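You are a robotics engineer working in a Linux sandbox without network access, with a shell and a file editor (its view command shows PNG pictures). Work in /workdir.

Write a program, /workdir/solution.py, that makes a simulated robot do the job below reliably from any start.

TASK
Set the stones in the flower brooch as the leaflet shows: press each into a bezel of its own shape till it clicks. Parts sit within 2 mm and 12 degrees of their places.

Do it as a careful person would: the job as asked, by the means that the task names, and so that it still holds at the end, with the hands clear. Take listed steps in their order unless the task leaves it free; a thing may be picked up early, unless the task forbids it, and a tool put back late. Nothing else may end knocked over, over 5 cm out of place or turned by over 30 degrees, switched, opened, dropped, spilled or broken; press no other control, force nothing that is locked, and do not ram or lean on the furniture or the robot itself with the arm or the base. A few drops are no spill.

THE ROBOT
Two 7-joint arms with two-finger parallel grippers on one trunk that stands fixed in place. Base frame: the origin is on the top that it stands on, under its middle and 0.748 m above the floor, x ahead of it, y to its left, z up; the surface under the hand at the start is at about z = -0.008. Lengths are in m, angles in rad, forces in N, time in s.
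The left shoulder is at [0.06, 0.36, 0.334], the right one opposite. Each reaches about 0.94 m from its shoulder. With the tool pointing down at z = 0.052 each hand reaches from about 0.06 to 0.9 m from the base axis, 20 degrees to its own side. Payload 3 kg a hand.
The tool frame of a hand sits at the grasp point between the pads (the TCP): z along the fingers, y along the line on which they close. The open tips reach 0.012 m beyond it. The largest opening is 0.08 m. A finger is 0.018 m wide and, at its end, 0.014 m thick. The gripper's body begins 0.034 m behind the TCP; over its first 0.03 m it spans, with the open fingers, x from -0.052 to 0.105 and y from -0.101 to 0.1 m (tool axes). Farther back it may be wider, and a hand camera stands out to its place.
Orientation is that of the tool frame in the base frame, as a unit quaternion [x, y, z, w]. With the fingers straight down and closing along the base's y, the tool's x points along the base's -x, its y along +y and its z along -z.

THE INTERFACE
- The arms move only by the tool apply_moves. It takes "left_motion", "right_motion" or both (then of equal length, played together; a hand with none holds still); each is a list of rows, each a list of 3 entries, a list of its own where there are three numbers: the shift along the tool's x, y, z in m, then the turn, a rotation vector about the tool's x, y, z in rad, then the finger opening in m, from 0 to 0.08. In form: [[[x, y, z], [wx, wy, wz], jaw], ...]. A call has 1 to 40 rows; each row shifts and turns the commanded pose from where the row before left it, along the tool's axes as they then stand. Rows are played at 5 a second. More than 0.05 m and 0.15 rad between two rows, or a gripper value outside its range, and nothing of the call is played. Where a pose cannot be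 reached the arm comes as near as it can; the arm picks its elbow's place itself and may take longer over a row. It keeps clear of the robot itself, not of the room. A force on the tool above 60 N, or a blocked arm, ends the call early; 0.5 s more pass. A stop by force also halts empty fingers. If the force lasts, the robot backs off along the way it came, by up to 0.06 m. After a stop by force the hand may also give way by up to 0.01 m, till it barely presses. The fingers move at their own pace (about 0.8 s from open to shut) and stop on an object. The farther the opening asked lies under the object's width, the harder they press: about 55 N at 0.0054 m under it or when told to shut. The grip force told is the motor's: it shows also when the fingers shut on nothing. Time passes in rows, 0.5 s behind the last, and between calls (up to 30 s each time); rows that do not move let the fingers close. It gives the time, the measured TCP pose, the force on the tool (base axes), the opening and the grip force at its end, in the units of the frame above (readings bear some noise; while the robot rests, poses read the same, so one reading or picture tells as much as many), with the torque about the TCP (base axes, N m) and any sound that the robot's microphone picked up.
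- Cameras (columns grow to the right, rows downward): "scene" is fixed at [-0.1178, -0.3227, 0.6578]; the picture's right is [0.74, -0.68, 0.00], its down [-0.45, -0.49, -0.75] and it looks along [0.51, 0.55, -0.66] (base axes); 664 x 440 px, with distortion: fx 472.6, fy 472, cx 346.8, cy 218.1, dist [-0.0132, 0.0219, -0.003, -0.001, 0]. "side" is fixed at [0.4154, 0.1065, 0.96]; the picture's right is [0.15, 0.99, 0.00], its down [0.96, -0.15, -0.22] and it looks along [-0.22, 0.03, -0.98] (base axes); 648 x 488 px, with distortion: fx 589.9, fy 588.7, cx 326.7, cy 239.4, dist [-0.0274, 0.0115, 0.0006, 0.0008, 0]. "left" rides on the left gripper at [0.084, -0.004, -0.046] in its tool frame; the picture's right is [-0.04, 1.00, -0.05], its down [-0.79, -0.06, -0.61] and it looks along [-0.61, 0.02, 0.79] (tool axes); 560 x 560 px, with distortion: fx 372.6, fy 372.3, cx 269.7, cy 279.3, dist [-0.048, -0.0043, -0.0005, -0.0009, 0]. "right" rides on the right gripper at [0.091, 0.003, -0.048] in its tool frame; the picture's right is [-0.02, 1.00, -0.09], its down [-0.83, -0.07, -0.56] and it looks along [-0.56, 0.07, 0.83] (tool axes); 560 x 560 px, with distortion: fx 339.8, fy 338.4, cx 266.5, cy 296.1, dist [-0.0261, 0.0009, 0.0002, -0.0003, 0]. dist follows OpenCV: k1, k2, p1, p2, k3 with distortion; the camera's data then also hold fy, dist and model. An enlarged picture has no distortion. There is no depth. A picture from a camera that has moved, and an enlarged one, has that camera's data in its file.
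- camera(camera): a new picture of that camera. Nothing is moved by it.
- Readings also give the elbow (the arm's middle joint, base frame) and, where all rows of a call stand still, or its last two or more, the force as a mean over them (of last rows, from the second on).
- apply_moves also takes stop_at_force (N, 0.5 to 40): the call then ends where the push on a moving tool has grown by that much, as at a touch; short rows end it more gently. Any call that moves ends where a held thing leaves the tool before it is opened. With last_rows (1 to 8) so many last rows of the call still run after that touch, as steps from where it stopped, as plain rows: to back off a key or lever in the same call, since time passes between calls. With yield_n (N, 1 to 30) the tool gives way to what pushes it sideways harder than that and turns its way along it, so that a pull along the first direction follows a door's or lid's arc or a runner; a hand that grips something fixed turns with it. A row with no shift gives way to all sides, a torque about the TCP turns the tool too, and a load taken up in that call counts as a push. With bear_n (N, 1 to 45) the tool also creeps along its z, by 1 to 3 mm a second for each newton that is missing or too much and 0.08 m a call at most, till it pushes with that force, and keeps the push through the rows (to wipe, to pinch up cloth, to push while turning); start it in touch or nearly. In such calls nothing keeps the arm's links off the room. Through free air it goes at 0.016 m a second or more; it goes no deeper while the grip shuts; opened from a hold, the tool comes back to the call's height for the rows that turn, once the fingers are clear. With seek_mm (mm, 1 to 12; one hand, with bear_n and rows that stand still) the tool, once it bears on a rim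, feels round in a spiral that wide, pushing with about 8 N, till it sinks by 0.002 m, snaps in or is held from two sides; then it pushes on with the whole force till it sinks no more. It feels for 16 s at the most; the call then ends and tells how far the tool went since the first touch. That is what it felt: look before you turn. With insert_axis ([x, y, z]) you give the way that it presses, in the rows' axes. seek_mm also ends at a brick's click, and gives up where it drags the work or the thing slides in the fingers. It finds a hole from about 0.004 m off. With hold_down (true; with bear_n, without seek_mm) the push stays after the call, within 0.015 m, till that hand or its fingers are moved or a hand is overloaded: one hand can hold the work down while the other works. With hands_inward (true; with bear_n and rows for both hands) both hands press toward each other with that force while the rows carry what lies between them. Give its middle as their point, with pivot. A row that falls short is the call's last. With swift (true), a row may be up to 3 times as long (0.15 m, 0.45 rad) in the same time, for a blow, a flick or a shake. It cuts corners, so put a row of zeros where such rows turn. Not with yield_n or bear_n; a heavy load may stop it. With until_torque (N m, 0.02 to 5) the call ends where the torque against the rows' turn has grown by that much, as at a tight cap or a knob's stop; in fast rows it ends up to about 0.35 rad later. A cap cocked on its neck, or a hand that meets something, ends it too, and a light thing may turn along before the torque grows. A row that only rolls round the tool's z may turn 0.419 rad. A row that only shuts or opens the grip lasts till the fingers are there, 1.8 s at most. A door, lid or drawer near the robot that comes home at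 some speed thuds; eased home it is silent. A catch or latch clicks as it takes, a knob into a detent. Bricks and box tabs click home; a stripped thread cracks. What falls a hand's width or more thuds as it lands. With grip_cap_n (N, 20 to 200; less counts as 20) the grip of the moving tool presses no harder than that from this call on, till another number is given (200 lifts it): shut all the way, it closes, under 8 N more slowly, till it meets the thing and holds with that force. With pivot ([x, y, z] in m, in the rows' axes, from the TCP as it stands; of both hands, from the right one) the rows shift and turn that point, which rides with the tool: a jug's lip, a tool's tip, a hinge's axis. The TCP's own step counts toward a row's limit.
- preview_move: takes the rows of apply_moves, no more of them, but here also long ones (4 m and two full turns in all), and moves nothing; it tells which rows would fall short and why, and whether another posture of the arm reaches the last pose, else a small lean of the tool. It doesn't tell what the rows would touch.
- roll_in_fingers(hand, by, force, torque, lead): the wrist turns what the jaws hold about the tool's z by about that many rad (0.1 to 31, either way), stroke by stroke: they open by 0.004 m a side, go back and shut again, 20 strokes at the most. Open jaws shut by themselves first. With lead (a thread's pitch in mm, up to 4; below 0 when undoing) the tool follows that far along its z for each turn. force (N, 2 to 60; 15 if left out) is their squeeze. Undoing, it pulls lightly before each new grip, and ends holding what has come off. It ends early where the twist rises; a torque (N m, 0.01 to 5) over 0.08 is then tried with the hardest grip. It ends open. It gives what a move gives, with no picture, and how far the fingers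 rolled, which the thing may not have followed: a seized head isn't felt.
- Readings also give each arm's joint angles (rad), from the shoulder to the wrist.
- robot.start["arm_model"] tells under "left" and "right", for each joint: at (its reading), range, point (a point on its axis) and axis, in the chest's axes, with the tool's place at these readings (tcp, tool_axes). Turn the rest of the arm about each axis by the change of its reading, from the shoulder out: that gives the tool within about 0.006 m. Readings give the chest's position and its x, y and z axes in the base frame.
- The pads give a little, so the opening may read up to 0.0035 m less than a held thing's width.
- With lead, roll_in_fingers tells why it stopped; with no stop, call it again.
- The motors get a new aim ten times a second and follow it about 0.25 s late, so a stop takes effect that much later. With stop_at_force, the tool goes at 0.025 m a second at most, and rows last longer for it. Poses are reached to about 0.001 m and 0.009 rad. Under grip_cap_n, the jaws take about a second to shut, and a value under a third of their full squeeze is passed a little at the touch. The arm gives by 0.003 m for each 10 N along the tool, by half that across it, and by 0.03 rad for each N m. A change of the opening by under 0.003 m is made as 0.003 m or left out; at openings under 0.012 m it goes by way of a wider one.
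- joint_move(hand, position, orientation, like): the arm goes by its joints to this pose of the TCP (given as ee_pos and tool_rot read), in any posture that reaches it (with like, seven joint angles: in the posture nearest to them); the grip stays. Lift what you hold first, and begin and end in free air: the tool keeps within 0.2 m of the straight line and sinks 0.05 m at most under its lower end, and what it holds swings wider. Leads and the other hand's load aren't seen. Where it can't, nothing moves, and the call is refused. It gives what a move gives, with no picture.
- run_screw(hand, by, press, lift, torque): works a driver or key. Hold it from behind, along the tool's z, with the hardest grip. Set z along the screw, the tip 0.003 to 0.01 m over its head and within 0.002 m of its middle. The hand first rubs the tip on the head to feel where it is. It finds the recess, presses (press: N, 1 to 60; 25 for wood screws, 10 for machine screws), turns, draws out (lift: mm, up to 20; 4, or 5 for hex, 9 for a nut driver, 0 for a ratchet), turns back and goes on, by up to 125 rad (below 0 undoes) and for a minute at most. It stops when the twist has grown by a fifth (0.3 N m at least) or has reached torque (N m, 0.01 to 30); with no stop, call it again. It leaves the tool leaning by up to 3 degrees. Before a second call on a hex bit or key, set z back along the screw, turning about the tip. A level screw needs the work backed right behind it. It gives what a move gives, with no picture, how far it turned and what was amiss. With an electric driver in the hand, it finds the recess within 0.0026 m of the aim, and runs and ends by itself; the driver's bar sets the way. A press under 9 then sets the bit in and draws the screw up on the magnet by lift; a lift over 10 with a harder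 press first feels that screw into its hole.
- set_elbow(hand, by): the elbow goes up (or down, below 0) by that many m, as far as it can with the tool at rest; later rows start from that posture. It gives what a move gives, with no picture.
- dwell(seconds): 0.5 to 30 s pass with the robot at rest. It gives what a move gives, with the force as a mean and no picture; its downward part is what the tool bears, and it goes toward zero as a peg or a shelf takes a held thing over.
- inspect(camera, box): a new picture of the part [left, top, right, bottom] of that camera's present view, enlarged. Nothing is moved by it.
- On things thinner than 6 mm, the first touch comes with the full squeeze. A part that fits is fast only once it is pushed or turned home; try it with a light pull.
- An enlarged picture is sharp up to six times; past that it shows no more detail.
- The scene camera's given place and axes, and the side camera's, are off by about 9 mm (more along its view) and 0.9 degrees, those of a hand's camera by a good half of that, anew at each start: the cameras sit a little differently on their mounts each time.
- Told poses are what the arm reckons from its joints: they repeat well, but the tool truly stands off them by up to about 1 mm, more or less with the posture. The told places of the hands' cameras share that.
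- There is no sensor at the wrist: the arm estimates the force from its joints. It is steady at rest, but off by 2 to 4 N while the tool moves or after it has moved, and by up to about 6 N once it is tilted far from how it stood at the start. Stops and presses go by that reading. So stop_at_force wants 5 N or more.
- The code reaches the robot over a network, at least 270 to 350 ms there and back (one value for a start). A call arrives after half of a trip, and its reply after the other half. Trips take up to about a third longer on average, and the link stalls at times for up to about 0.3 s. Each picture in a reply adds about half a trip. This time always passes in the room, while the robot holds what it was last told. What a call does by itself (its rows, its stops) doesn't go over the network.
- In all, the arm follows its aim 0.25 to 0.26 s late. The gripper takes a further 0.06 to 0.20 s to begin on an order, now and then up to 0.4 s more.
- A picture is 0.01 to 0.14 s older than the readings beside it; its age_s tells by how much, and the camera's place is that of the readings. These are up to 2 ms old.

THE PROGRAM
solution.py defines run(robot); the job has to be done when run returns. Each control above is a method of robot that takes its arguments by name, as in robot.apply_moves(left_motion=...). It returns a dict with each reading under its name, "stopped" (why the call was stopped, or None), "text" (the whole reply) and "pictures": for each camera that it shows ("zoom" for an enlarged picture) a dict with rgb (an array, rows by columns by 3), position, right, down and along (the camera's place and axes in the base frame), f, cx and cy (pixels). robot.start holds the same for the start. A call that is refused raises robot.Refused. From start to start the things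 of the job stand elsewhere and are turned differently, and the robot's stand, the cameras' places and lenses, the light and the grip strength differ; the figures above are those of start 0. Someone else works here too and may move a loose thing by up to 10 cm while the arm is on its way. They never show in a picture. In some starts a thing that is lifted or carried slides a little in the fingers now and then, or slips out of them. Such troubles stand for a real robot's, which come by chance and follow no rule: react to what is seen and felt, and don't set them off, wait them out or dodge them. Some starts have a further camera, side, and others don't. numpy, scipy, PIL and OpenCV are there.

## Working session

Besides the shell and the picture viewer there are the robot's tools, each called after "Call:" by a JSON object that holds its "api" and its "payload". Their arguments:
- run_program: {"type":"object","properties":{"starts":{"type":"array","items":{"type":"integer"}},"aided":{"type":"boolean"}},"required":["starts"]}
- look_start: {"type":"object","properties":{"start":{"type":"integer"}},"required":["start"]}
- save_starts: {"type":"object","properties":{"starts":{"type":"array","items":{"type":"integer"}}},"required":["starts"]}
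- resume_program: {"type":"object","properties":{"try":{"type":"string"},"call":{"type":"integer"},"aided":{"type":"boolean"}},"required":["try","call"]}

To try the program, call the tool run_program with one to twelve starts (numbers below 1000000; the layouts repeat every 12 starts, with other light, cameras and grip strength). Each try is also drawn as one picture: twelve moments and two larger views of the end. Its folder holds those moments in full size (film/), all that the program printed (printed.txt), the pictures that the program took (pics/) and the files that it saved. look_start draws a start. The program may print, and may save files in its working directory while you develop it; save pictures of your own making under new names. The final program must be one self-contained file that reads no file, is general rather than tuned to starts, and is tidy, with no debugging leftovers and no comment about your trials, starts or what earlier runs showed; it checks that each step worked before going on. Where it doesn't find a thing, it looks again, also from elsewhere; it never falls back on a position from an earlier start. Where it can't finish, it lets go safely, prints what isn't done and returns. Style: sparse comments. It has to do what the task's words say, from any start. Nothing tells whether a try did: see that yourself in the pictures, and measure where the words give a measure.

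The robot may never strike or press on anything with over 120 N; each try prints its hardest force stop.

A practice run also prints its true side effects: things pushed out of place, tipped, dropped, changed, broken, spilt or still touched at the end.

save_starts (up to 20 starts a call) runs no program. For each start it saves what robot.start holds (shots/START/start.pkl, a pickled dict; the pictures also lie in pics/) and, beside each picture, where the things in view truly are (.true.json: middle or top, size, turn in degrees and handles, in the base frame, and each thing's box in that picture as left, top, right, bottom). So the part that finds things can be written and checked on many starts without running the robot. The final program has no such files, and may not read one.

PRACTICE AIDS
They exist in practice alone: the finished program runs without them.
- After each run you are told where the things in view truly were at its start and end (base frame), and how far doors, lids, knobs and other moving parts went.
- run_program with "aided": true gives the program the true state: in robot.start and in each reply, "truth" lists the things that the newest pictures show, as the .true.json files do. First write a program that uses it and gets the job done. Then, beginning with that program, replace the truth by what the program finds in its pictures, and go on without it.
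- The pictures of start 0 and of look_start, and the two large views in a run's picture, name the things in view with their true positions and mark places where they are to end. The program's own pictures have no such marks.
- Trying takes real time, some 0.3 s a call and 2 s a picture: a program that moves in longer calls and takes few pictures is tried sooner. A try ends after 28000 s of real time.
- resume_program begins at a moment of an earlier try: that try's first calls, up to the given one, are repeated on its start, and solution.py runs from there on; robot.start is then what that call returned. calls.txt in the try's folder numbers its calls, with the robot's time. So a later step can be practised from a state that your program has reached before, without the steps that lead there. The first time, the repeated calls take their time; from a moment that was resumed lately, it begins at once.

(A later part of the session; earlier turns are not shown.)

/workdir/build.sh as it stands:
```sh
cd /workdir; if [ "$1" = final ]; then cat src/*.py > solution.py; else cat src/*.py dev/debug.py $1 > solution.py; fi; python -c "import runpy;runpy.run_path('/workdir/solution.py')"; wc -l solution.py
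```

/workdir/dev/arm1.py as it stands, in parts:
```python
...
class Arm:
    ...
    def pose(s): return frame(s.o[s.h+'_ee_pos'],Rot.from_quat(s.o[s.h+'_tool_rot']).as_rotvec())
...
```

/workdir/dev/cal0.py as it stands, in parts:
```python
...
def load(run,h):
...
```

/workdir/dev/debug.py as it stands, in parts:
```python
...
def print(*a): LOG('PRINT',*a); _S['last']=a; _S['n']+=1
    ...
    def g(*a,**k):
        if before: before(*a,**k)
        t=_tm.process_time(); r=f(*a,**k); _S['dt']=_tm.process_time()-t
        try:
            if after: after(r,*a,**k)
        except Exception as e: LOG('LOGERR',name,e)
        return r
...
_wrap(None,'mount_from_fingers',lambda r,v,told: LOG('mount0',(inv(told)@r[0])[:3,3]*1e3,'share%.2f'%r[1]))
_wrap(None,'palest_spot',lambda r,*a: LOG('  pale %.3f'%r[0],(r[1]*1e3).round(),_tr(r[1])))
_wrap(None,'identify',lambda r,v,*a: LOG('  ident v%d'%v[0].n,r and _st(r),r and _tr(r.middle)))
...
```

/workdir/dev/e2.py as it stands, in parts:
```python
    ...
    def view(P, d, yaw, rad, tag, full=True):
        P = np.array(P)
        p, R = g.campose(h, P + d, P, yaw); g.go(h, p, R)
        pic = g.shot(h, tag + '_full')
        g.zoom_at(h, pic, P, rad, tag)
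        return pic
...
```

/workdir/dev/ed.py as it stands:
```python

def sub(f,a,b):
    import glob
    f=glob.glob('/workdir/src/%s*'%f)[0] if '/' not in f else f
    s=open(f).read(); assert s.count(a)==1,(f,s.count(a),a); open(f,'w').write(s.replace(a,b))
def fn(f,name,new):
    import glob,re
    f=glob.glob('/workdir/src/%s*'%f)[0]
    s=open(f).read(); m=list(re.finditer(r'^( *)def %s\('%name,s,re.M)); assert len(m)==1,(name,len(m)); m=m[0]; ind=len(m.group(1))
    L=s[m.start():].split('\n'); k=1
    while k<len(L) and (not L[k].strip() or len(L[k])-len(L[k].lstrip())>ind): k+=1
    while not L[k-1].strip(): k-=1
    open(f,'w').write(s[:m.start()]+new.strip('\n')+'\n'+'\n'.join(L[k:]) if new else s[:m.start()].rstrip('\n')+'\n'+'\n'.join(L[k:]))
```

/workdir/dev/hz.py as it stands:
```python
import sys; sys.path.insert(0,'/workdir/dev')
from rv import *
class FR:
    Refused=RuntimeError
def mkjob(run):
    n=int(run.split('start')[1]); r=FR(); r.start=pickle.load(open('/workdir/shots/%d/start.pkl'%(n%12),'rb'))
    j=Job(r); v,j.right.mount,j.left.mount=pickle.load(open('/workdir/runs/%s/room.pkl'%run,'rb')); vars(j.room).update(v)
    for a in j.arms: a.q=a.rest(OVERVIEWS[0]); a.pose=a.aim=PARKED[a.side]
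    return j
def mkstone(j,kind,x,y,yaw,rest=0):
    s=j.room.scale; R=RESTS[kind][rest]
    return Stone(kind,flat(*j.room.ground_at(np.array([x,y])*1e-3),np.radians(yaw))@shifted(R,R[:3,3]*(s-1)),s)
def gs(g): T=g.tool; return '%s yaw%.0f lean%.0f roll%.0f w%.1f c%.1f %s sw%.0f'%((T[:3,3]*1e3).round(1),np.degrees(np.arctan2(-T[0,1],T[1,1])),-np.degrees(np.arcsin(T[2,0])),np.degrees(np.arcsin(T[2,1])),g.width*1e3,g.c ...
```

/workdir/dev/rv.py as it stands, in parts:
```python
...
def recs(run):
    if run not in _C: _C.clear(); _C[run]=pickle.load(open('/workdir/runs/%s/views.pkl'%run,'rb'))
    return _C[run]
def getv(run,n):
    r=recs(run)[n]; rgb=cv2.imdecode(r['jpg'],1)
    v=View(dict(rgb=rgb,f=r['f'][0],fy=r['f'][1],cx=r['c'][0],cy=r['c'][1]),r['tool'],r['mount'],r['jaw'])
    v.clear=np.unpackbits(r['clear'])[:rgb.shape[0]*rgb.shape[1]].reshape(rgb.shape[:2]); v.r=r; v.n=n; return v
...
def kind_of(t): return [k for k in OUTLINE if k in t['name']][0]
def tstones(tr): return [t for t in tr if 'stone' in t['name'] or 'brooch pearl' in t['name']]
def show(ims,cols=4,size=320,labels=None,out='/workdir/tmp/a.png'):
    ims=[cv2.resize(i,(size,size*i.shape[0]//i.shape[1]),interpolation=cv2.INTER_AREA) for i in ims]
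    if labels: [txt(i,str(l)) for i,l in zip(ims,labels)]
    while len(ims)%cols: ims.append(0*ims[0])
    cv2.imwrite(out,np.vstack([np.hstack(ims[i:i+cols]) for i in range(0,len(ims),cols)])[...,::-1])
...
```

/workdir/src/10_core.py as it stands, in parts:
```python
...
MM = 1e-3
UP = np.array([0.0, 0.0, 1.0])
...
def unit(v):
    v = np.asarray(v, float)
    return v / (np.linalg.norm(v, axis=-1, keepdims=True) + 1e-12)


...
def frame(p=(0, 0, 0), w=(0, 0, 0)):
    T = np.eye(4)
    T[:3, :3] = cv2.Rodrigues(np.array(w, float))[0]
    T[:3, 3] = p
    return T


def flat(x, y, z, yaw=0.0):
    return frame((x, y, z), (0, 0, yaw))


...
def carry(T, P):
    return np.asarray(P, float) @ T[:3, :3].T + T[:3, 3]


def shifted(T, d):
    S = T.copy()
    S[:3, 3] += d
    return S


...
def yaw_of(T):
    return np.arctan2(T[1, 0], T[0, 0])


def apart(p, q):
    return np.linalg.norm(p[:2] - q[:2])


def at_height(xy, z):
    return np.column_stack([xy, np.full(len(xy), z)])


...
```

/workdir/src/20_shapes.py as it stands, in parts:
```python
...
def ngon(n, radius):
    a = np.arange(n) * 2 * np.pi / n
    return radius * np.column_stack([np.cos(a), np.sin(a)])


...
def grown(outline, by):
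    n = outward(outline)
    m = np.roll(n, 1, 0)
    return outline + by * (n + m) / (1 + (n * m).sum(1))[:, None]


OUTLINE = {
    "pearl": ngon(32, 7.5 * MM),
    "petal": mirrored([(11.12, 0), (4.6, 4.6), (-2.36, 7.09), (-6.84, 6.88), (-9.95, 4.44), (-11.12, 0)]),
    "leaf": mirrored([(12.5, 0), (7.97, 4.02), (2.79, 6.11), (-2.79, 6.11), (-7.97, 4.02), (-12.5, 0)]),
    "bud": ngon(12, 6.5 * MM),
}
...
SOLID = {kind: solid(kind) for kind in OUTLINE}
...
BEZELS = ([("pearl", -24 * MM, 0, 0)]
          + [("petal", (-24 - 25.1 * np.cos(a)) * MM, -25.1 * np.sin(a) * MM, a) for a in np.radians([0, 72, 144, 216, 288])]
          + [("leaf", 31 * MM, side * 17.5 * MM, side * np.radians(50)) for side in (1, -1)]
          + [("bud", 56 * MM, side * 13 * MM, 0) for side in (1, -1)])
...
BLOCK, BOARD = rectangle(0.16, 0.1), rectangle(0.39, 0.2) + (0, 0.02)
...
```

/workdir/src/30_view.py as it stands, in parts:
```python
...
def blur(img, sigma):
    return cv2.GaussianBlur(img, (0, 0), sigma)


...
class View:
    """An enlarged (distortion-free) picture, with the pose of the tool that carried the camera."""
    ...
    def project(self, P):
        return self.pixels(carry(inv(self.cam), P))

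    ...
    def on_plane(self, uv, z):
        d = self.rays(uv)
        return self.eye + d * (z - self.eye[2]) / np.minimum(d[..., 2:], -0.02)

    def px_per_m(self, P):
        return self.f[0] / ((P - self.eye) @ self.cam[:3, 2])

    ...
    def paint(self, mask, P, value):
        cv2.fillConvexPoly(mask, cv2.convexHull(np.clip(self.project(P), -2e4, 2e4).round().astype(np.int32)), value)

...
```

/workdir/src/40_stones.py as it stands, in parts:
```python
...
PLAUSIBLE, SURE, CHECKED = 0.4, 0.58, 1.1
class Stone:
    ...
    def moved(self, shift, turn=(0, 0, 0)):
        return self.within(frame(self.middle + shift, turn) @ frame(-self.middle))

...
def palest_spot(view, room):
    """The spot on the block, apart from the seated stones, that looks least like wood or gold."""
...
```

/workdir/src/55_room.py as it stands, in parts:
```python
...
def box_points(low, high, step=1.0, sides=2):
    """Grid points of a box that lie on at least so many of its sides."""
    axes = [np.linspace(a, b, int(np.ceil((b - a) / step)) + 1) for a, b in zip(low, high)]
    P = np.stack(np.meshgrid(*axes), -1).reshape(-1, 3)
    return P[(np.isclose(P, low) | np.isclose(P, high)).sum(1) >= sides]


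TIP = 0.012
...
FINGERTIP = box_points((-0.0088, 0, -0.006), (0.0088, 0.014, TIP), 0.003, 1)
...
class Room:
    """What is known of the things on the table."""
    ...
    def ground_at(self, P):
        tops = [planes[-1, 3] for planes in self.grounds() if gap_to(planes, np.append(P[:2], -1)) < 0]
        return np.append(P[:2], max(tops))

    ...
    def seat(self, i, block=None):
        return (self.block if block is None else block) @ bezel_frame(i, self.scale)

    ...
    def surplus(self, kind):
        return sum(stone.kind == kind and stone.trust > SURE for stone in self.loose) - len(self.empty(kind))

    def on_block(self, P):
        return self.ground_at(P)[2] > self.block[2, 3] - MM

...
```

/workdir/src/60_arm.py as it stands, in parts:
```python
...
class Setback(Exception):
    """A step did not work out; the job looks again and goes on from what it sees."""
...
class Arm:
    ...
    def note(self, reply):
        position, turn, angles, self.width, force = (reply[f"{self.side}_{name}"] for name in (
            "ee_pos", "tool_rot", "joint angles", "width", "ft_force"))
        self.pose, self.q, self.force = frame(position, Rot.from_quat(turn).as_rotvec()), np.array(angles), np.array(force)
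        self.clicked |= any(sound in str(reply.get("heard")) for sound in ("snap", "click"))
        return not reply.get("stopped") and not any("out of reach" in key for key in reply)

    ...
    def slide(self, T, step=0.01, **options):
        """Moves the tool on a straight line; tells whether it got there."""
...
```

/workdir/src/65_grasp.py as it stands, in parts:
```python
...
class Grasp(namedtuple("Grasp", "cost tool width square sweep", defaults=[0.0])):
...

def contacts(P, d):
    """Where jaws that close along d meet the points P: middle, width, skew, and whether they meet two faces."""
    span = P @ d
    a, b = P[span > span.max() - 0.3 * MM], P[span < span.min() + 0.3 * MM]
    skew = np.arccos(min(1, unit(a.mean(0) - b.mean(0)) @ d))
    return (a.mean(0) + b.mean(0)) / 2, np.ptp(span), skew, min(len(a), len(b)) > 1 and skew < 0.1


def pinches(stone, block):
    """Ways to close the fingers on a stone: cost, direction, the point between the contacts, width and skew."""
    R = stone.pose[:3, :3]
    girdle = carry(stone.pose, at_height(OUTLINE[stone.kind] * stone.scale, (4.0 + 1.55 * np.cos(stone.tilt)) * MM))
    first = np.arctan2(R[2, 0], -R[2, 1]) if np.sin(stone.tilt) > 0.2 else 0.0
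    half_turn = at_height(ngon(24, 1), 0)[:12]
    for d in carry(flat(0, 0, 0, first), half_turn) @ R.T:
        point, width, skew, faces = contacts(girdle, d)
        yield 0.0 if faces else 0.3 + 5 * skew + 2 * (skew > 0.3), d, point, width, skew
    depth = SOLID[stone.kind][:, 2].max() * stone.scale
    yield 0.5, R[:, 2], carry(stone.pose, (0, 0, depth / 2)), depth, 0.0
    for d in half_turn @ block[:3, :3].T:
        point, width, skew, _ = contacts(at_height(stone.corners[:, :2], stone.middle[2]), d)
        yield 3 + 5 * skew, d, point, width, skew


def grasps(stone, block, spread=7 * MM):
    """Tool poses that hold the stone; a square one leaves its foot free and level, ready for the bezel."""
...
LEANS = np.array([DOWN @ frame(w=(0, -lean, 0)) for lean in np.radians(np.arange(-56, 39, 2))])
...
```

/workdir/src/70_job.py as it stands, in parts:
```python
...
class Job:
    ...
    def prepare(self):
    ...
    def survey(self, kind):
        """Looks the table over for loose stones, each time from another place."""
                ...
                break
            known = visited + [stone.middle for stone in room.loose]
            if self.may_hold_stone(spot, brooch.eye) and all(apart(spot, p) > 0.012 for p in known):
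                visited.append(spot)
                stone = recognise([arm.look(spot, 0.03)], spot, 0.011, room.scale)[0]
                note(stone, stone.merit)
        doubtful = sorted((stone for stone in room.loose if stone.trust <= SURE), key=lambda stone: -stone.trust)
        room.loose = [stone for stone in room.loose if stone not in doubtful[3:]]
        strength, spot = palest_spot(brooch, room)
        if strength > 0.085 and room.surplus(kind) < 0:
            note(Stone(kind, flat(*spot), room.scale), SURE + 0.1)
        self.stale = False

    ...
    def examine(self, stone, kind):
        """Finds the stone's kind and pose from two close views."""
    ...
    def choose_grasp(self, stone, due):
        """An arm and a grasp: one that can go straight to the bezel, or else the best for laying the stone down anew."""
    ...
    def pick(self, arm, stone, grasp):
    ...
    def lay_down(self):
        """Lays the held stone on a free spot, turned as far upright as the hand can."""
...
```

```bash
cd /workdir; sh dev/sm 023; grep -c "INJECT drop" runs/023*/log.txt; grep -n -B8 -A6 "60" runs/023_start11/log.txt | grep -B8 -A6 "  !" | head -0; grep -h "  !" runs/023_start11/log.txt | cut -c1-200
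```

```text
== 11 refused 0 relays 14 pushfail 0 surveys 6 stops 3: 1 all stones are set; 2 bud: INJECTED; 2 bud: the stone slipped out of the fingers; 1 leaf: INJECTED; 1 leaf: no stone shows where one was expected; 1 leaf: the stone slipped out of the fingers; 1 pearl: INJECTED; 2 pearl: no stone shows where one was expected; 1 pearl: the stone slipped out of the fingers; 3 petal: INJECTED; 2 petal: no stone shows where one was expected; 3 petal: the stone slipped out of the fingers;
== 3 refused 29 relays 10 pushfail 0 surveys 15 stops 0: 1 bud: INJECTED; 1 bud: a pose is out of reach; 27 bud: no stone shows where one was expected; 1 bud: the stone slipped out of the fingers; 1 leaf: INJECTED; 1 leaf: the stone slipped out of the fingers; 1 not set: bud; 1 pearl: INJECTED; 1 pearl: the stone slipped out of the fingers; 4 petal: INJECTED; 3 petal: no stone shows where one was expected; 4 petal: the stone slipped out of the fingers;
== 4 refused 0 relays 7 pushfail 0 surveys 4 stops 0: 1 not set: petal, leaf, leaf, bud, bud; 1 pearl: INJECTED; 1 pearl: the stone slipped out of the fingers; 4 petal: INJECTED; 4 petal: no stone shows where one was expected; 31 petal: the stone can't be taken where it lies; 4 petal: the stone slipped out of the fingers;
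== 9 refused 29 relays 13 pushfail 0 surveys 16 stops 0: 2 bud: INJECTED; 1 bud: a pose is out of reach; 26 bud: no stone shows where one was expected; 2 bud: the stone slipped out of the fingers; 1 leaf: INJECTED; 1 leaf: no stone shows where one was expected; 1 leaf: the stone slipped out of the fingers; 1 not set: bud; 1 pearl: INJECTED; 1 pearl: no stone shows where one was expected; 1 pearl: the stone slipped out of the fingers; 3 petal: INJECTED; 2 petal: no stone shows where one was expected; 3 petal: the stone slipped out of the fingers;
runs/023_start11/log.txt:7
runs/023_start3/log.txt:7
runs/023_start4/log.txt:5
runs/023_start9/log.txt:7
  838   ! right F-stop None F [-1.1 -1.7  2.3] at [283.4 -61.5  29.2] w 0.0101
  866   ! right the force on the tool passed its limit at 60 N (the readings are from after the stop); the commanded pose is now the measured one None F [0.7 3.5 4.5] at [278.3 -58.8  31.2] w 0.0156
  992   ! right F-stop None F [-0.7 -1.2 -0.2] at [277.5 -62.6  31. ] w 0.014
```

```bash
cd /workdir && sh dev/lg 023_start11 | awk '$1>=740 && $1<=1010' | cut -c1-140 | grep -v "EXAMINED"
```

```text
 744 PICKED w 0.0139 short [0.1 0. 0. ]
 748 INJECT drop at [211.16 87.9 24.22]
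 748 PRINT petal: INJECTED
 748 PRINT petal: the stone slipped out of the fingers
 756 ident v274 None None
 756 PRINT petal: no stone shows where one was expected
 782 pale 0.050 [213. 58. 29.] 
 812 ident v299 petal [ 68.9 125. 3.6] yaw38 tilt89 q0.78 | TRUE [ 70. 125. 2.] 39.0 90
 812 GRASP ('right', '[ 69.4 125.7 13.8] yaw103 lean10 roll0', 'w24.1', False, 'c3.7 sw0') cpu0.8
 823 fit pick v301 petal [ 69.2 124.4 3.5] yaw38 tilt90 q0.86 d(tool) [ 0.7 -0.2 0.1] | TRUE [ 70. 125. 2.] 39.0 90
 830 PICKED w 0.0147 short [-0.2 0. 1.5]
 830 SETDOWN [283.8 -61.4 25.6] yaw-0 lean-52 roll0 petal [273.4 -60.7 20.3] yaw-98 tilt37 q0.00
 838 ! right F-stop None F [-1.1 -1.7 2.3] at [283.4 -61.5 29.2] w 0.0101
 851 ident v302 petal [277.9 -58.6 16.6] yaw174 tilt92 q0.80 | TRUE [277. -59. 15.] 174.0 90
 851 GRASP ('right', '[276.7 -60.4 24.1] yaw85 lean-0 roll-0', 'w23.1', False, 'c1.6 sw0') cpu0.8
 860 fit pick v304 petal [278.3 -59.1 16.5] yaw174 tilt92 q0.95 d(tool) [ 0.4 -0.4 0.1] | TRUE [277. -59. 15.] 174.0 90
 866 ! right the force on the tool passed its limit at 60 N (the readings are from after the stop); the commanded pose is now the measured o
 868 PICKED w 0.0152 short [2.1 0. 7.1]
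 868 SETDOWN [285. -63.9 26.8] yaw-20 lean-54 roll0 petal [273.4 -60.7 18.4] yaw86 tilt38 q0.00
 887 ident v305 petal [285.9 -64.1 15.1] yaw120 tilt0 q0.91 | TRUE [286. -63. 15.] 120.0 0
 887 GRASP ('right', '[287.7 -67.3 25.9] yaw120 lean-0 roll-0', 'w15.4', True, 'c0.0 sw0') cpu0.5
 895 fit pick v307 petal [286.9 -64.3 15. ] yaw120 tilt0 q0.90 d(tool) [ 0.7 -0.7 0.1] | TRUE [286. -63. 15.] 120.0 0
 902 PICKED w 0.0139 short [0.3 0. 0.3]
 906 fit in_fingers v309 petal [263. 118.8 44.7] yaw-149 tilt0 q0.60 d(tool) [ 0.2 -0.1 0. ] | TRUE [261. 117. 44.] -149.0 0
 906 fit in_fingers v309 petal [262.6 118.4 44.4] yaw-149 tilt1 q0.71 d(tool) [-0.5 0. 0.3] | TRUE [261. 117. 44.] -149.0 0
 917 PUSH True [-1 0 0][-1.1 0.6 5.1] [ 0 -1 1][0.5 0.1 5.3] [-1 -1 1][ 0.7 -0. 1.6]! [-1 -2 12][0.8 0.1 1.4] [-2 -1 15][ 1. -0.5 0.5] snap 
 931 ident v310 petal [110.9 195.4 3. ] yaw-91 tilt90 q0.73 | TRUE [111. 194. 2.] -90.0 90
 931 GRASP ('right', '[110.2 170.3 15. ] yaw-2 lean-30 roll0', 'w23.4', False, 'c4.1 sw-24') cpu3.5
 943 fit pick v312 petal [110.7 195.3 3.5] yaw-91 tilt89 q0.67 d(tool) [ 0.4 -0. -0.3] | TRUE [111. 194. 2.] -90.0 90
 950 PICKED w 0.0165 short [ -0.2 -24. 1.2]
 950 SETDOWN [274.7 -60.9 29.9] yaw20 lean-32 roll0 petal [273.1 -60.4 16.9] yaw-69 tilt88 q0.00
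 968 ident v313 petal [272.7 -62. 16.4] yaw-84 tilt88 q0.76 | TRUE [273. -63. 15.] -84.0 90
 968 GRASP ('right', '[270.7 -63.2 23.8] yaw7 lean-0 roll0', 'w23.1', False, 'c1.6 sw0') cpu0.7
 977 fit pick v315 petal [272.1 -61.6 16.3] yaw-84 tilt89 q0.95 d(tool) [0.5 0.4 0.1] | TRUE [273. -63. 15.] -84.0 90
 985 PICKED w 0.0146 short [ 0.6 0. -0.2]
 985 SETDOWN [277.2 -62.9 24.7] yaw-20 lean-52 roll0 petal [273.1 -60.4 19. ] yaw-126 tilt36 q0.00
 992 ! right F-stop None F [-0.7 -1.2 -0.2] at [277.5 -62.6 31. ] w 0.014
 1005 ident v316 petal [273. -62.6 14.8] yaw-147 tilt0 q0.97 | TRUE [272. -63. 15.] -147.0 0
 1005 GRASP ('right', '[276.1 -60.6 25.6] yaw33 lean-0 roll-0', 'w15.4', True, 'c0.0 sw0') cpu0.5
```

```bash
cd /workdir && cat > tmp/t.py <<'EOF'
import glob,re
for f in sorted(glob.glob('runs/0[12]*/log.txt')):
    L=open(f).read().split('\n'); ex=None
    for i,l in enumerate(L):
        if 'EXAMINED' in l: ex=l
        m=re.search(r"GRASP \('(\w+)', '.*?(lean\S+ roll\S+)', 'w([\d.]+)', False, 'c(\S+?)[ ']",l)
        if m and float(m[3])>17.5:
            pk=next((x for x in L[i+1:i+6] if 'PICKED' in x or 'PRINT' in x),'')
            nx=next((x for x in L[i+1:] if 'EXAMINED' in x),'')
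            print(f[5:-8].replace('start',''),l.split()[0],ex.split()[2],re.search(r'tilt\d+',ex)[0],m[2],'w',m[3],'c',m[4],'->',' '.join(pk.split(' q ')[0].split()[3:]),'->',(re.search(r'tilt\d+',nx) or [''])[0])
EOF
python tmp/t.py; python - <<'EOF'
import json,glob
for s in range(20):
    seen={}
    for f in glob.glob('/workdir/shots/%d/pics/*.true.json'%s):
        d=json.load(open(f)); d=d if isinstance(d,list) else d.get('things',d)
        for t in d:
            if ('stone' in t['name'] or 'brooch pearl' in t['name']) and t.get('tilt',0)>5: seen[tuple(t['centre'])]=t['name'][5:-5]+str(t['tilt'])
    if seen: print(s,seen)
EOF
```

```text
013_3 283 petal tilt0 lean-0 roll-0 w 23.1 c 0.3 -> 0.0213 -> tilt0
014_3 243 petal tilt0 lean-0 roll-0 w 23.1 c 0.3 -> 0.0213 short [-0.2 0. 0.2] -> tilt0
014_3 439 leaf tilt0 lean10 roll0 w 26.0 c 0.4 -> 0.0241 short [-0.6 0. 0. ] -> tilt0
014_4 684 petal tilt0 lean-0 roll0 w 23.3 c 0.3 -> 0.0216 short [0.2 0. 0.5] -> tilt0
014_4 1089 leaf tilt0 lean-0 roll-0 w 26.2 c 0.3 -> 0.0243 short [-0.3 0. -0.1] -> tilt0
014_4 1362 leaf tilt0 lean-0 roll-0 w 26.2 c 0.3 -> 0.0243 short [ 0.2 0. -0. ] -> tilt0
014_6 433 petal tilt1 lean20 roll-0 w 21.3 c 1.3 -> a pose is out of reach -> tilt1
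014_6 549 leaf tilt0 lean-0 roll0 w 24.7 c 0.3 -> 0.023 short [-0. 0. -0.1] -> tilt0
014_7 205 petal tilt0 lean-0 roll0 w 21.1 c 0.3 -> 0.0189 short [0.1 0. 0.1] -> tilt0
014_7 512 petal tilt1 lean-53 roll-0 w 20.4 c 1.7 -> 0.0189 short [0.2 0. 0.6] -> tilt0
014_9 123 petal tilt0 lean-0 roll0 w 23.5 c 0.9 -> 0.0213 short [0.1 0. 0.5] -> tilt0
014_9 263 petal tilt0 lean-0 roll0 w 23.5 c 0.3 -> 0.0208 short [0.1 0. 0.8] -> tilt0
014_9 412 petal tilt0 lean-20 roll-0 w 23.5 c 0.5 -> 0.0208 short [ 0.1 0. -0.2] -> tilt0
016_0 187 petal tilt0 lean-0 roll0 w 23.1 c 0.3 -> 0.0206 short [-0.6 0. -0.4] -> tilt0
016_0 263 petal tilt0 lean26 roll0 w 23.1 c 2.1 -> the stone is no longer under the hand -> tilt0
016_0 301 petal tilt0 lean-20 roll-0 w 23.1 c 0.5 -> 0.0206 short [-1.3 0. 0.3] -> tilt0
016_0 470 petal tilt0 lean-0 roll0 w 23.1 c 0.3 -> 0.0206 short [-0.8 0. 0.5] -> tilt0
016_1 384 petal tilt0 lean-0 roll-0 w 20.9 c 0.3 -> 0.0186 short [-0. 0. 0.8] -> tilt0
016_1 721 leaf tilt0 lean-0 roll-0 w 23.5 c 0.3 -> 0.0211 short [ 0.6 0. -0.3] -> tilt0
016_18 317 petal tilt1 lean26 roll0 w 20.1 c 5.0 -> the fingers did not close on the stone -> tilt0
016_19 336 petal tilt0 lean-0 roll0 w 21.2 c 0.3 -> 0.0184 short [-1. 0. -1.1] -> tilt0
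016_21 278 petal tilt0 lean-0 roll0 w 23.4 c 0.9 -> 0.0216 short [-0. 0. -0.6] -> tilt0
016_21 430 petal tilt0 lean-0 roll0 w 23.4 c 0.3 -> 0.0216 short [-0.2 0. 0.2] -> tilt0
016_21 515 petal tilt0 lean-30 roll-0 w 23.4 c 0.6 -> 0.022 short [-0.4 0. -0.3] -> tilt0
016_21 782 leaf tilt0 lean-0 roll-0 w 26.4 c 0.3 -> 0.0244 short [ 0.1 0. -0.2] -> tilt0
016_4 456 leaf tilt0 lean-0 roll-0 w 26.2 c 0.3 -> 0.0246 short [ 0.3 0. -0.6] -> tilt0
016_5 210 petal tilt0 lean-0 roll-0 w 21.5 c 0.3 -> 0.0188 short [-1.2 0. 0.1] -> tilt0
016_5 284 petal tilt0 lean-0 roll-0 w 20.8 c 1.1 -> 0.0188 short [-0.1 0. 0.4] -> tilt0
016_5 695 leaf tilt1 lean-0 roll0 w 24.2 c 0.3 -> 0.0215 short [0.3 0. 0.4] -> tilt0
019_11 281 petal tilt0 lean26 roll0 w 24.2 c 0.6 -> 0.022 short [-0.3 0. 0.3] -> tilt0
019_18 480 leaf tilt0 lean-0 roll-0 w 24.8 c 0.3 -> 0.0223 short [-0.5 0. -0.3] -> tilt0
019_3 248 petal tilt0 lean-0 roll-0 w 23.1 c 0.3 -> 0.0213 short [0.1 0. 0.5] -> tilt0
019_5 156 petal tilt0 lean-0 roll0 w 20.8 c 1.1 -> 0.0191 short [-0.5 0. -0.4] -> tilt0
019_5 232 petal tilt0 lean-0 roll0 w 21.5 c 0.3 -> 0.0188 short [ 0.6 0. -0.1] -> tilt0
019_5 659 leaf tilt0 lean10 roll-0 w 24.2 c 0.4 -> 0.0213 short [-0.9 0. 0.5] -> tilt0
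019_7 251 petal tilt0 lean-0 roll0 w 21.1 c 0.3 -> 0.0189 short [-0.8 0. -0.2] -> tilt0
020_11 731 petal tilt0 lean-40 roll-0 w 24.2 c 0.7 -> the stone is no longer under the hand -> tilt0
020_11 757 petal tilt0 lean-40 roll-0 w 24.2 c 0.7 -> 0.022 short [-0.2 0. 0.2] -> tilt0
020_11 973 petal tilt12 lean29 roll-11 w 23.1 c 2.3 -> the fingers did not close on the stone -> tilt1
020_11 1156 petal tilt90 lean-30 roll0 w 23.2 c 1.9 -> 0.0211 short [ -0.4 -24. 0.6] -> tilt90
020_11 1219 petal tilt90 lean-30 roll0 w 23.2 c 1.4 -> 0.0211 short [-1.2 0. 0.1] -> tilt0
020_11 1311 petal tilt180 lean33 roll-0 w 23.3 c 1.5 -> 0.0215 short [ 0.4 0. -0.6] -> tilt90
020_11 1357 petal tilt90 lean-30 roll-0 w 23.1 c 1.6 -> 0.0211 short [-1. 0. -0.] -> tilt0
020_3 422 petal tilt0 lean-0 roll0 w 23.1 c 0.3 -> 0.0213 short [0.5 0. 0.2] -> tilt0
020_3 710 petal tilt180 lean33 roll0 w 22.4 c 1.4 -> 0.021 short [-0.1 0. 0.1] -> tilt89
020_3 755 petal tilt89 lean-0 roll-0 w 22.1 c 1.7 -> 0.0207 short [-0.5 0. -0.4] -> tilt0
020_4 344 petal tilt1 lean-20 roll10 w 23.3 c 2.7 -> the fingers did not close on the stone -> tilt0
020_4 372 petal tilt0 lean-20 roll10 w 22.5 c 3.6 -> the fingers did not close on the stone -> tilt0
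020_4 478 petal tilt0 lean20 roll-9 w 22.5 c 3.5 -> the fingers did not close on the stone -> tilt0
020_4 696 petal tilt180 lean-53 roll-0 w 23.3 c 0.9 -> 0.0216 short [-0.7 0. 0.5] -> tilt90
020_4 735 petal tilt90 lean10 roll-0 w 22.4 c 1.7 -> 0.021 short [-0.4 0. -0.5] -> tilt0
020_4 1532 petal tilt90 lean-30 roll0 w 23.4 c 3.4 -> 0.0099 short [0.3 0. 2.2] -> 
020_9 178 petal tilt0 lean-0 roll0 w 23.5 c 0.3 -> 0.0208 short [-0.3 0. -0.2] -> tilt0
020_9 251 petal tilt0 lean-0 roll0 w 23.5 c 0.9 -> 0.0205 short [0.5 0. 0. ] -> tilt0
020_9 336 petal tilt0 lean20 roll0 w 23.5 c 0.5 -> 0.0208 short [-0.1 0. -0. ] -> tilt0
020_9 725 petal tilt0 lean-0 roll0 w 20.1 c 5.5 -> 0.0138 short [0.1 0. 0.7] -> tilt0
020_9 784 petal tilt0 lean-0 roll0 w 23.5 c 0.9 -> 0.0211 short [-0.3 0. 0.4] -> tilt0
021_11 281 petal tilt0 lean26 roll0 w 24.2 c 0.6 -> 0.022 short [ 0.4 0. -0.1] -> tilt0
021_11 362 petal tilt90 lean-30 roll-0 w 23.2 c 1.9 -> 0.0216 short [ 0.3 -24. -0.5] -> tilt89
021_11 401 petal tilt89 lean-0 roll0 w 23.2 c 1.6 -> 0.0157 short [-0.4 0. 2.1] -> tilt0
021_36 124 petal tilt0 lean-20 roll-0 w 23.1 c 0.5 -> 0.0211 short [0.1 0. 0.2] -> tilt0
021_36 197 petal tilt0 lean-0 roll-0 w 23.1 c 0.3 -> 0.0211 short [0. 0. 0.3] -> tilt0
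021_36 271 petal tilt0 lean-53 roll-0 w 23.1 c 0.9 -> 0.0214 short [0.1 0. 0. ] -> tilt0
021_37 317 petal tilt0 lean-0 roll0 w 20.9 c 0.3 -> 0.0186 short [ 0. 0. -0.2] -> tilt0
021_37 483 leaf tilt0 lean10 roll-0 w 23.5 c 0.4 -> 0.021 short [-0.3 0. 0. ] -> tilt0
021_40 497 leaf tilt1 lean-0 roll-1 w 26.2 c 0.3 -> 0.0247 short [ 0.6 0. -0.4] -> tilt0
023_11 692 petal tilt1 lean26 roll0 w 24.1 c 0.6 -> 0.022 short [-0.5 0. 0.1] -> tilt0
023_11 812 petal tilt89 lean10 roll0 w 24.1 c 3.7 -> 0.0147 short [-0.2 0. 1.5] -> tilt92
023_11 851 petal tilt92 lean-0 roll-0 w 23.1 c 1.6 -> 0.0152 short [2.1 0. 7.1] -> tilt0
023_11 931 petal tilt90 lean-30 roll0 w 23.4 c 4.1 -> 0.0165 short [ -0.2 -24. 1.2] -> tilt88
023_11 968 petal tilt88 lean-0 roll0 w 23.1 c 1.6 -> 0.0146 short [ 0.6 0. -0.2] -> tilt0
023_11 1236 leaf tilt89 lean10 roll-0 w 27.1 c 1.0 -> 0.0254 short [0.2 0. 0.4] -> tilt0
023_3 698 petal tilt0 lean-0 roll-0 w 23.1 c 0.3 -> 0.0213 short [-0.1 0. -0.2] -> tilt0
023_3 765 petal tilt22 lean-0 roll6 w 22.2 c 1.3 -> 0.0207 short [-0.3 0. -0.2] -> tilt1
023_3 1007 petal tilt152 lean10 roll7 w 23.0 c 1.3 -> 0.0216 short [-0.2 0. 0. ] -> tilt89
023_3 1066 petal tilt89 lean-40 roll-0 w 22.2 c 1.5 -> 0.0207 short [-0.1 0. 0. ] -> tilt0
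023_4 910 petal tilt123 lean-0 roll-13 w 23.2 c 1.4 -> 0.0213 short [-0.4 0. -0.2] -> tilt89
023_4 963 petal tilt89 lean10 roll0 w 22.3 c 1.7 -> 0.021 short [-0.5 0. -0.5] -> tilt0
023_9 356 petal tilt0 lean-0 roll-0 w 23.5 c 0.9 -> 0.0205 short [-0.6 0. -0.4] -> tilt0
023_9 453 petal tilt0 lean-0 roll0 w 23.5 c 0.3 -> 0.0208 short [0.3 0. 0. ] -> tilt0
023_9 525 petal tilt0 lean-20 roll-0 w 23.5 c 0.5 -> 0.0208 short [ 0.6 0. -0.4] -> tilt0
023_9 686 petal tilt180 lean-0 roll0 w 21.6 c 4.5 -> 0.0197 short [ 0.1 0. -0.2] -> tilt180
023_9 739 petal tilt180 lean-50 roll-0 w 23.5 c 0.8 -> 0.0216 short [ 0.2 0. -0.1] -> tilt91
023_9 780 petal tilt91 lean-0 roll-0 w 22.6 c 1.5 -> 0.0208 short [ 0.4 0. -0.1] -> tilt0
1 {(0.271, 0.339, 0.005): 'h 95'}
11 {(0.111, 0.194, 0.002): 'petal 90', (0.305, 0.319, 0.004): 'h 95'}
13 {(0.272, 0.338, 0.005): 'h 95'}
```

```bash
cd /workdir && for s in 9 3; do grep -h " pale " runs/023_start$s/log.txt | tail -12 | head -5 | cut -c1-100; grep -h -A3 "bud: the stone slipped" runs/023_start$s/log.txt | tail -3| cut -c1-130; done; grep -h "REFUSED" runs/023_start9/log.txt | cut -c1-220 | sed -n '1,2p;20p'; grep -h -B2 "can't be taken" runs/023_start4/log.txt | grep -v PRINT | head -4 | cut -c1-130;  grep -h "ident" runs/023_start4/log.txt | tail -2 | cut -c1-130
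```

```text
 1184   pale 0.039 [277. 101.  23.] 
 1290   pale 0.037 [277.  99.  23.] 
 1357   pale 0.036 [277. 100.  23.] 
 1469   pale 0.037 [282. 133.  23.] 
 1683   pale 0.038 [281. 100.  23.] 
 1458   ident v349 None None
 1458 PRINT bud: no stone shows where one was expected
 1469   rec v[364] petal [271.4 307.   16.5] yaw-104 tilt96 q0.43 / pearl t120 0.37 bud t92 0.36 
  528   pale 0.147 [271.  53.  28.] | TRUE blue petal stone [270.  51.  32.] -135.0 123
  941   pale 0.157 [269.  53.  28.] | TRUE blue petal stone [267.  50.  32.] -140.0 152
 1446   pale 0.051 [247.  66.  24.] 
 1596   pale 0.050 [253. 101.  24.] 
 1758   pale 0.053 [246.  61.  24.] 
 1437   ident v371 None None
 1437 PRINT bud: no stone shows where one was expected
 1446   rec v[383] pearl [ 198.9 -105.9   17.6] yaw-81 tilt97 q0.50 / petal t92 0.45 petal t97 0.44 
 1569   REFUSED right [ 0.78  1.2   1.63  1.67 -0.9   1.78  1.84] [ 0.16 -0.42 -0.88  2.08 -0.33  1.36  0.27] [ 0.54  1.23  1.45  2.01 -1.31  1.32  1.98] [-50. 208. 149.] it found no way there; nothing
 1592   REFUSED left [-0.5  -0.5   0.65  2.21  0.3   1.35 -0.27] [ 1.32 -0.69  0.04  2.96 -0.09  0.86  0.36] [ 1.43  0.17  0.14  2.39 -0.04  0.58  0.03] [  61. -142.  149.] it found no way there; nothing
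 2156   REFUSED left [ 0.12 -0.39  0.13  2.23  0.05  1.31 -0.05] [ 0.77 -0.82  0.35  2.57  0.07  1.87 -1.18] [ 0.61  0.6   1.2   2.22 -0.82  1.15 -2.2 ] [  -8. -119.  143.] it found no way there; nothing
 1028 EXAMINED petal [348.8 173.4  24.3] yaw164 tilt0 q0.91
 1028 GRASP None cpu32.1
--
 1064 EXAMINED petal [348.8 173.5  24.5] yaw164 tilt0 q0.86
 2136   ident v325 petal [348.8 173.3  24.3] yaw164 tilt1 q0.87 | TRUE blue petal stone [347. 173.  24.] 164.0 0
 2172   ident v327 petal [348.9 173.1  24.3] yaw164 tilt0 q0.91 | TRUE blue petal stone [347. 173.  24.] 164.0 0
```

```bash
cd /workdir && cat > tmp/t.py <<'EOF'
exec(open('dev/hz.py').read())
D=[]
for run in ['023_start9','023_start3','023_start11','023_start4','021_start37','021_start40','021_start44','021_start36','021_start38','019_start5','019_start7','019_start10','019_start18']:
    R=recs(run); j=mkjob(run); k=0
    for i,r in enumerate(R):
        if r['by']=='survey' and np.allclose(r['point'],r['block'][:3,3]) and k<8:
            k+=1; v=getv(run,i); j.room.block=r['block']
            tr=[t for t in tstones(r['truth']) if j.room.on_block(np.array(t['centre']))]
            loose=[t for t in tr if all(apart(np.array(t['centre']),j.room.seat(s)[:3,3])>.005 for s in r['seated'])]
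            D.append((run,i,r,loose))
pickle.dump(D,open('tmp/pale.pkl','wb'))
print(len(D),[(d[0][4:],d[1],kind_of(d[3][0])) for d in D if d[3]])
B=[d for d in D if d[3] and 'bud' in d[3][0]['name']]
show([cv2.imdecode(d[2]['jpg'],1)[130:430,60:500] for d in (B[0],B[-1])],2,560)
EOF
python tmp/t.py
```

```text
42 [('start9', 46, 'pearl'), ('start9', 160, 'petal'), ('start9', 351, 'bud'), ('start3', 59, 'petal'), ('start3', 120, 'petal'), ('start3', 172, 'petal'), ('start3', 276, 'petal'), ('start3', 373, 'bud'), ('start3', 423, 'bud'), ('start3', 502, 'bud'), ('start11', 56, 'pearl'), ('start11', 132, 'pearl'), ('start11', 224, 'petal'), ('start4', 61, 'petal')]
```

View /workdir/tmp/a.png

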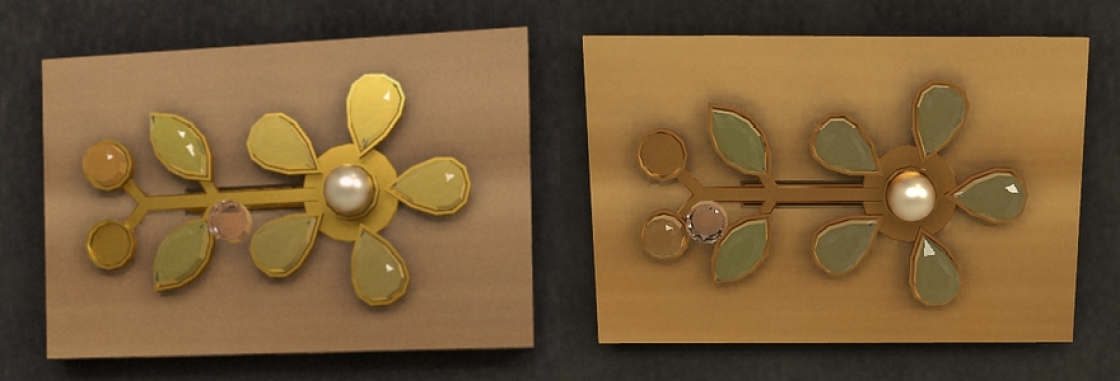

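```bash
cd /workdir && cat > tmp/t.py <<'EOF'
exec(open('dev/hz.py').read())
D=pickle.load(open('tmp/pale.pkl','rb'))
def pal(view, room, w):
    top = np.zeros_like(view.clear)
    view.paint(top, carry(room.block, at_height(grown(BLOCK, -2 * MM), 0) * room.scale), 1)
    for stone in room.seated.values():
        view.paint(top, stone.middle + 1.25 * (stone.corners - stone.middle), 0)
    pale = np.log(view.img + 10) @ np.float32(w)
    pale = np.clip(pale - np.median(pale[top > 0]), 0, 0.2) * top * view.clear
    _, strength, _, uv = cv2.minMaxLoc(blur(pale, 4 * MM * view.px_per_m(room.block[:3, 3])))
    return strength, room.ground_at(view.on_plane(uv, room.block[2, 3] + 8 * MM))
for w in ([0,-1,1],[.4,-1.2,.8],[.8,-1.6,.8],[-.3,-.5,.8]):
    a=[];b=[]
    for run,i,r,loose in D:
        rgb=cv2.imdecode(r['jpg'],1); v=View(dict(rgb=rgb,f=r['f'][0],fy=r['f'][1],cx=r['c'][0],cy=r['c'][1]),r['tool'],r['mount'],r['jaw'])
        room=Room(); room.block,room.scale=r['block'],r['scale']; room.seated={k:Stone(BEZELS[k][0],room.seat(k),room.scale) for k in r['seated']}
        s,p=pal(v,room,w)
        if not loose: a.append(s)
        elif 'bud' in loose[0]['name']: b.append('%.3f/%.0f'%(s,apart(p,np.array(loose[0]['centre']))*1e3))
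    print(w,(np.sort(a)[-6:]*1e3).round(),b)
EOF
python tmp/t.py
```

```text
[0, -1, 1] [ 84.  84.  96. 103. 113. 116.] ['0.042/46', '0.151/1', '0.137/1', '0.154/1']
[0.4, -1.2, 0.8] [51. 52. 62. 67. 75. 76.] ['0.026/45', '0.130/1', '0.117/1', '0.138/0']
[0.8, -1.6, 0.8] [43. 45. 48. 53. 60. 62.] ['0.026/0', '0.135/1', '0.123/1', '0.143/0']
[-0.3, -0.5, 0.8] [ 81.  81.  87.  93. 102. 110.] ['0.040/47', '0.123/1', '0.112/1', '0.132/1']
```

```bash
cd /workdir && cat > tmp/e.py <<'EOF'
exec(open('dev/ed.py').read())
fn('40','palest_spot','''
def tinted_spot(view, room, kind, tried):
    """The spot on the block, apart from the seated stones, that has most of this kind's tint: (strength, spot)."""
    px = view.px_per_m(room.block[:3, 3])
    top = np.zeros_like(view.clear)
    view.paint(top, carry(room.block, at_height(grown(BLOCK, -2 * MM), 0) * room.scale), 1)
    for stone in room.seated.values():
        view.paint(top, stone.middle + 1.25 * (stone.corners - stone.middle), 0)
    tint = np.log(view.img + 10) @ np.float32([0.8, -1.6, 0.8] if kind == "bud" else [-1, 0.85, 0.15])
    tint = np.clip(tint - np.median(tint[top > 0]), 0, 0.2) * top * view.clear
    for spot in tried:
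        tint *= 1 - 0.4 * cv2.circle(0 * top, view.project(spot).astype(int).tolist(), int(0.011 * px), 1, -1)
    _, strength, _, uv = cv2.minMaxLoc(blur(tint, 4 * MM * px))
    return strength, room.ground_at(view.on_plane(uv, room.block[2, 3] + 8 * MM))
''')
sub('70','''        strength, spot = palest_spot(brooch, room)
        if strength > 0.085 and room.surplus(kind) < 0:
            note(Stone(kind, flat(*spot), room.scale), SURE + 0.1)
''','''        strength, spot = tinted_spot(brooch, room, kind, self.letdowns)
        if room.surplus(kind) < 0 and (thorough or strength > 0.085):
            note(Stone(kind, flat(*spot), room.scale), SURE + strength - 0.085)
''')
sub('dev/debug.py','palest_spot','tinted_spot')
fn('65','contacts','''
def contacts(P, d):
    """Where jaws that close along d meet the points P: the two spots, width, skew, and whether they meet two faces."""
    span = P @ d
    a, b = P[span > span.max() - 0.3 * MM], P[span < span.min() + 0.3 * MM]
    skew = np.arccos(min(1, unit(a.mean(0) - b.mean(0)) @ d))
    return (a.mean(0), b.mean(0)), np.ptp(span), skew, min(len(a), len(b)) > 1 and skew < 0.1
''')
fn('65','pinches','''
def pinches(stone, block):
    """Ways to close the fingers on a stone: cost, direction, the two spots that they touch and the width."""
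    R = stone.pose[:3, :3]
    girdle = carry(stone.pose, at_height(OUTLINE[stone.kind] * stone.scale, (4.0 + 1.55 * np.cos(stone.tilt)) * MM))
    first = np.arctan2(R[2, 0], -R[2, 1]) if np.sin(stone.tilt) > 0.2 else 0.0
    half_turn = at_height(ngon(24, 1), 0)[:12]
    for d in carry(flat(0, 0, 0, first), half_turn) @ R.T:
        spots, width, skew, faces = contacts(girdle, d)
        yield 0.0 if faces else 0.3 + 5 * skew + 2 * (skew > 0.3), d, spots, width
    depth = SOLID[stone.kind][:, 2].max() * stone.scale
    yield 0.5, R[:, 2], carry(stone.pose, [0 * UP, depth * UP]), depth
    outline = girdle if np.sin(stone.tilt) < 0.2 else np.vstack([girdle + side * 3.4 * MM * R[:, 2] for side in (1, -1)])
    for d in half_turn @ block[:3, :3].T:
        spots, _, skew, _ = contacts(outline, d)
        yield 3 + 5 * skew, d, spots, np.ptp(stone.corners @ d)
''')
EOF
grep -n "stagger" src/65_grasp.py
```

```text
48:        stagger = width / 2 * np.tan(skew)
53:            if abs(y[2]) > 0.25 or abs(along) > 7 * MM or abs(offset) + stagger > spread or (roll and (offset or abs(lean) > 0.4)):
58:            T = frame(point) @ T @ frame(w=(0, -lean, 0)) @ frame((-along, 0, 0.6 * stagger * abs(np.sin(lean)) - 10.3 * MM))
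```

```bash
cd /workdir && cat >> tmp/e.py <<'EOF'
sub('65','''    outline = girdle if np.sin(stone.tilt) < 0.2 else np.vstack([girdle + side * 3.4 * MM * R[:, 2] for side in (1, -1)])
''','')
sub('65','''        spots, _, skew, _ = contacts(outline, d)
        yield 3 + 5 * skew, d, spots, np.ptp(stone.corners @ d)''','''        spots, width, skew, _ = contacts(stone.corners, d)
        yield 3 + 5 * skew, d, spots, width''')
fn('65','grasps','''
def grasps(stone, block, spread=7 * MM):
    """Tool poses that hold the stone; a square one leaves its foot free and level, ready for the bezel."""
    for (cost, across, (a, b), width), side, roll in product(pinches(stone, block), (1, -1), (0, 0.17, -0.17)):
        y = unit(side * across + roll * UP)
        if abs(y[2]) > 0.25:
            continue
        x = unit(np.cross(UP, y))
        plumb = frame((a + b) / 2)
        plumb[:3, :3] = np.column_stack([x, y, np.cross(x, y)])
        stagger, _, drop = np.abs((a - b) / 2 @ plumb[:3, :3])
        tips = box_points((-0.0088, -width / 2 - 0.017, TIP), (0.0088, width / 2 + 0.017, TIP))
        for lean, offset in product(np.radians([0, 10, -10, 20, -20, 26, 30, 33, -30, -40, -46, -50, -53]),
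                                    np.array([0, 3, -3, 6.5, -6.5]) * MM):
            along = 6.5 * MM * np.sin(lean) + offset
            if abs(along) > 7 * MM or abs(offset) + stagger > spread or (roll and (offset or abs(lean) > 0.4)):
                continue
            depth = 0.6 * stagger * abs(np.sin(lean)) + drop * np.cos(lean) - 10.3 * MM
            T = plumb @ frame(w=(0, -lean, 0)) @ frame((-along, 0, depth))
            lift = max(0.0, stone.bottom + 0.7 * MM - carry(T, tips)[:, 2].min())
            if lift * np.cos(lean) + abs(roll) * width / 2 < 2 * MM:
                square = cost == lean == roll == 0 and abs(offset) < 4 * MM and stone.tilt < 0.1
                loose_bite = (100 + 600 * (drop > MM)) * lift
                yield Grasp(cost + 0.6 * abs(lean) + 8 * abs(roll) + 3 * abs(y[2]) + 200 * abs(offset) + loose_bite,
                            shifted(T, lift * UP), width, square, min(a[2], b[2]) < stone.bottom + 3 * MM)
''')
sub('65','"cost tool width square sweep"','"cost tool width square low sweep"')
sub('70','''            raise Setback("the fingers did not get round the stone")
''','''            raise Setback("the fingers did not get round the stone")
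        if grasp.low:
            # The fingertips have to be on the ground, or they would ride up on the stone's point.
            arm.slide(shifted(arm.aim, -5 * MM * UP), 0.6 * MM, stop_at_force=5)
''')
EOF
python tmp/e.py; cat > tmp/t.py <<'EOF'
exec(open('dev/hz.py').read())
for run in ('021_start11','023_start11'):
  j=mkjob(run)
  for a in [(111,194,-90,2),(111,194,-90,3),(111,195,90,2),(111,195,90,3),(275,-60,10,2),(275,-60,100,3)]:
    s=mkstone(j,'petal',*a)
    s=s.moved((0,0,0),(0,0,np.radians(a[2])-yaw_of(s.pose)))
    t=time.time(); arm,g=j.choose_grasp(s,True); print(a,(s.pose[:3,2]).round(1),g and (arm.side,gs(g),g.low),round(time.time()-t,1))
  break
EOF
python tmp/t.py
```

```text
(111, 194, -90, 2) [1. 0. 0.] ('right', '[111.6 169.   11.9] yaw-0 lean-30 roll0 w23.2 c2.9 False sw-24', np.True_) 1.0
(111, 194, -90, 3) [-1. -0.  0.] ('right', '[111.  169.   11.9] yaw0 lean-30 roll-0 w23.2 c2.5 False sw-24', np.True_) 1.3
(111, 195, 90, 2) [-1.  0.  0.] ('right', '[111.  172.   11.9] yaw-0 lean-30 roll-0 w23.2 c2.5 False sw-24', np.True_) 1.3
(111, 195, 90, 3) [1. 0. 0.] ('right', '[111.6 172.   11.9] yaw0 lean-30 roll0 w23.2 c2.9 False sw-24', np.True_) 1.0
(275, -60, 10, 2) [-0.2  1.   0. ] ('right', '[275.9 -59.2  24.9] yaw100 lean-30 roll0 w23.2 c2.9 False sw0', np.True_) 0.2
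(275, -60, 100, 3) [1.  0.2 0. ] ('right', '[277.7 -58.5  24.6] yaw10 lean-50 roll0 w23.2 c2.6 False sw0', np.True_) 0.1
```

```bash
cd /workdir && cat > tmp/flip.py <<'EOF'

_land=landings; _M={'side':False}
def landings(arm, held):
    if not _M['side']: return _land(arm,held)
    up = LEANS[:, 2, :3]
    bottom, tips, hand = ((up @ P.T).min(1) for P in (held.corners, FINGERTIP, arm.hand))
    lift = np.max([0.3 * MM - bottom, 0.8 * MM - tips, 2.5 * MM - hand], 0)
    tilt = np.degrees(np.arccos(np.clip(up @ held.pose[:3, 2], -1, 1)))
    on_end = up @ held.middle - bottom > 8.5 * MM * held.scale
    cost = ((tilt - 88) / 8) ** 2 + 10 * on_end + ((lift + bottom) / (3.5 * MM)) ** 2
    return [(cost[i], shifted(LEANS[i], np.append(-carry(LEANS[i], held.middle)[:2], lift[i]))) for i in np.argsort(cost)[:4]]
def _w(j):
    j.prepare(); j.survey('petal')
    s=min((s for s in j.room.loose if s.kind=='petal' and s.trust>SURE),key=lambda s:apart(s.middle,np.array([.3,-.05])))
    for k in range(14):
        try:
            s=j.examine(s,'petal'); _M['side']=s.tilt<.3
            s.tries=k//2*2
            arm,g=j.choose_grasp(s,False); s.tries=0; j.pick(arm,s,g); j.lay_down(); s=j.room.loose[-1]
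        except Setback as e: print(e)
Job.work=_w
EOF
sh build.sh tmp/flip.py
```

```text
1760 solution.py
```

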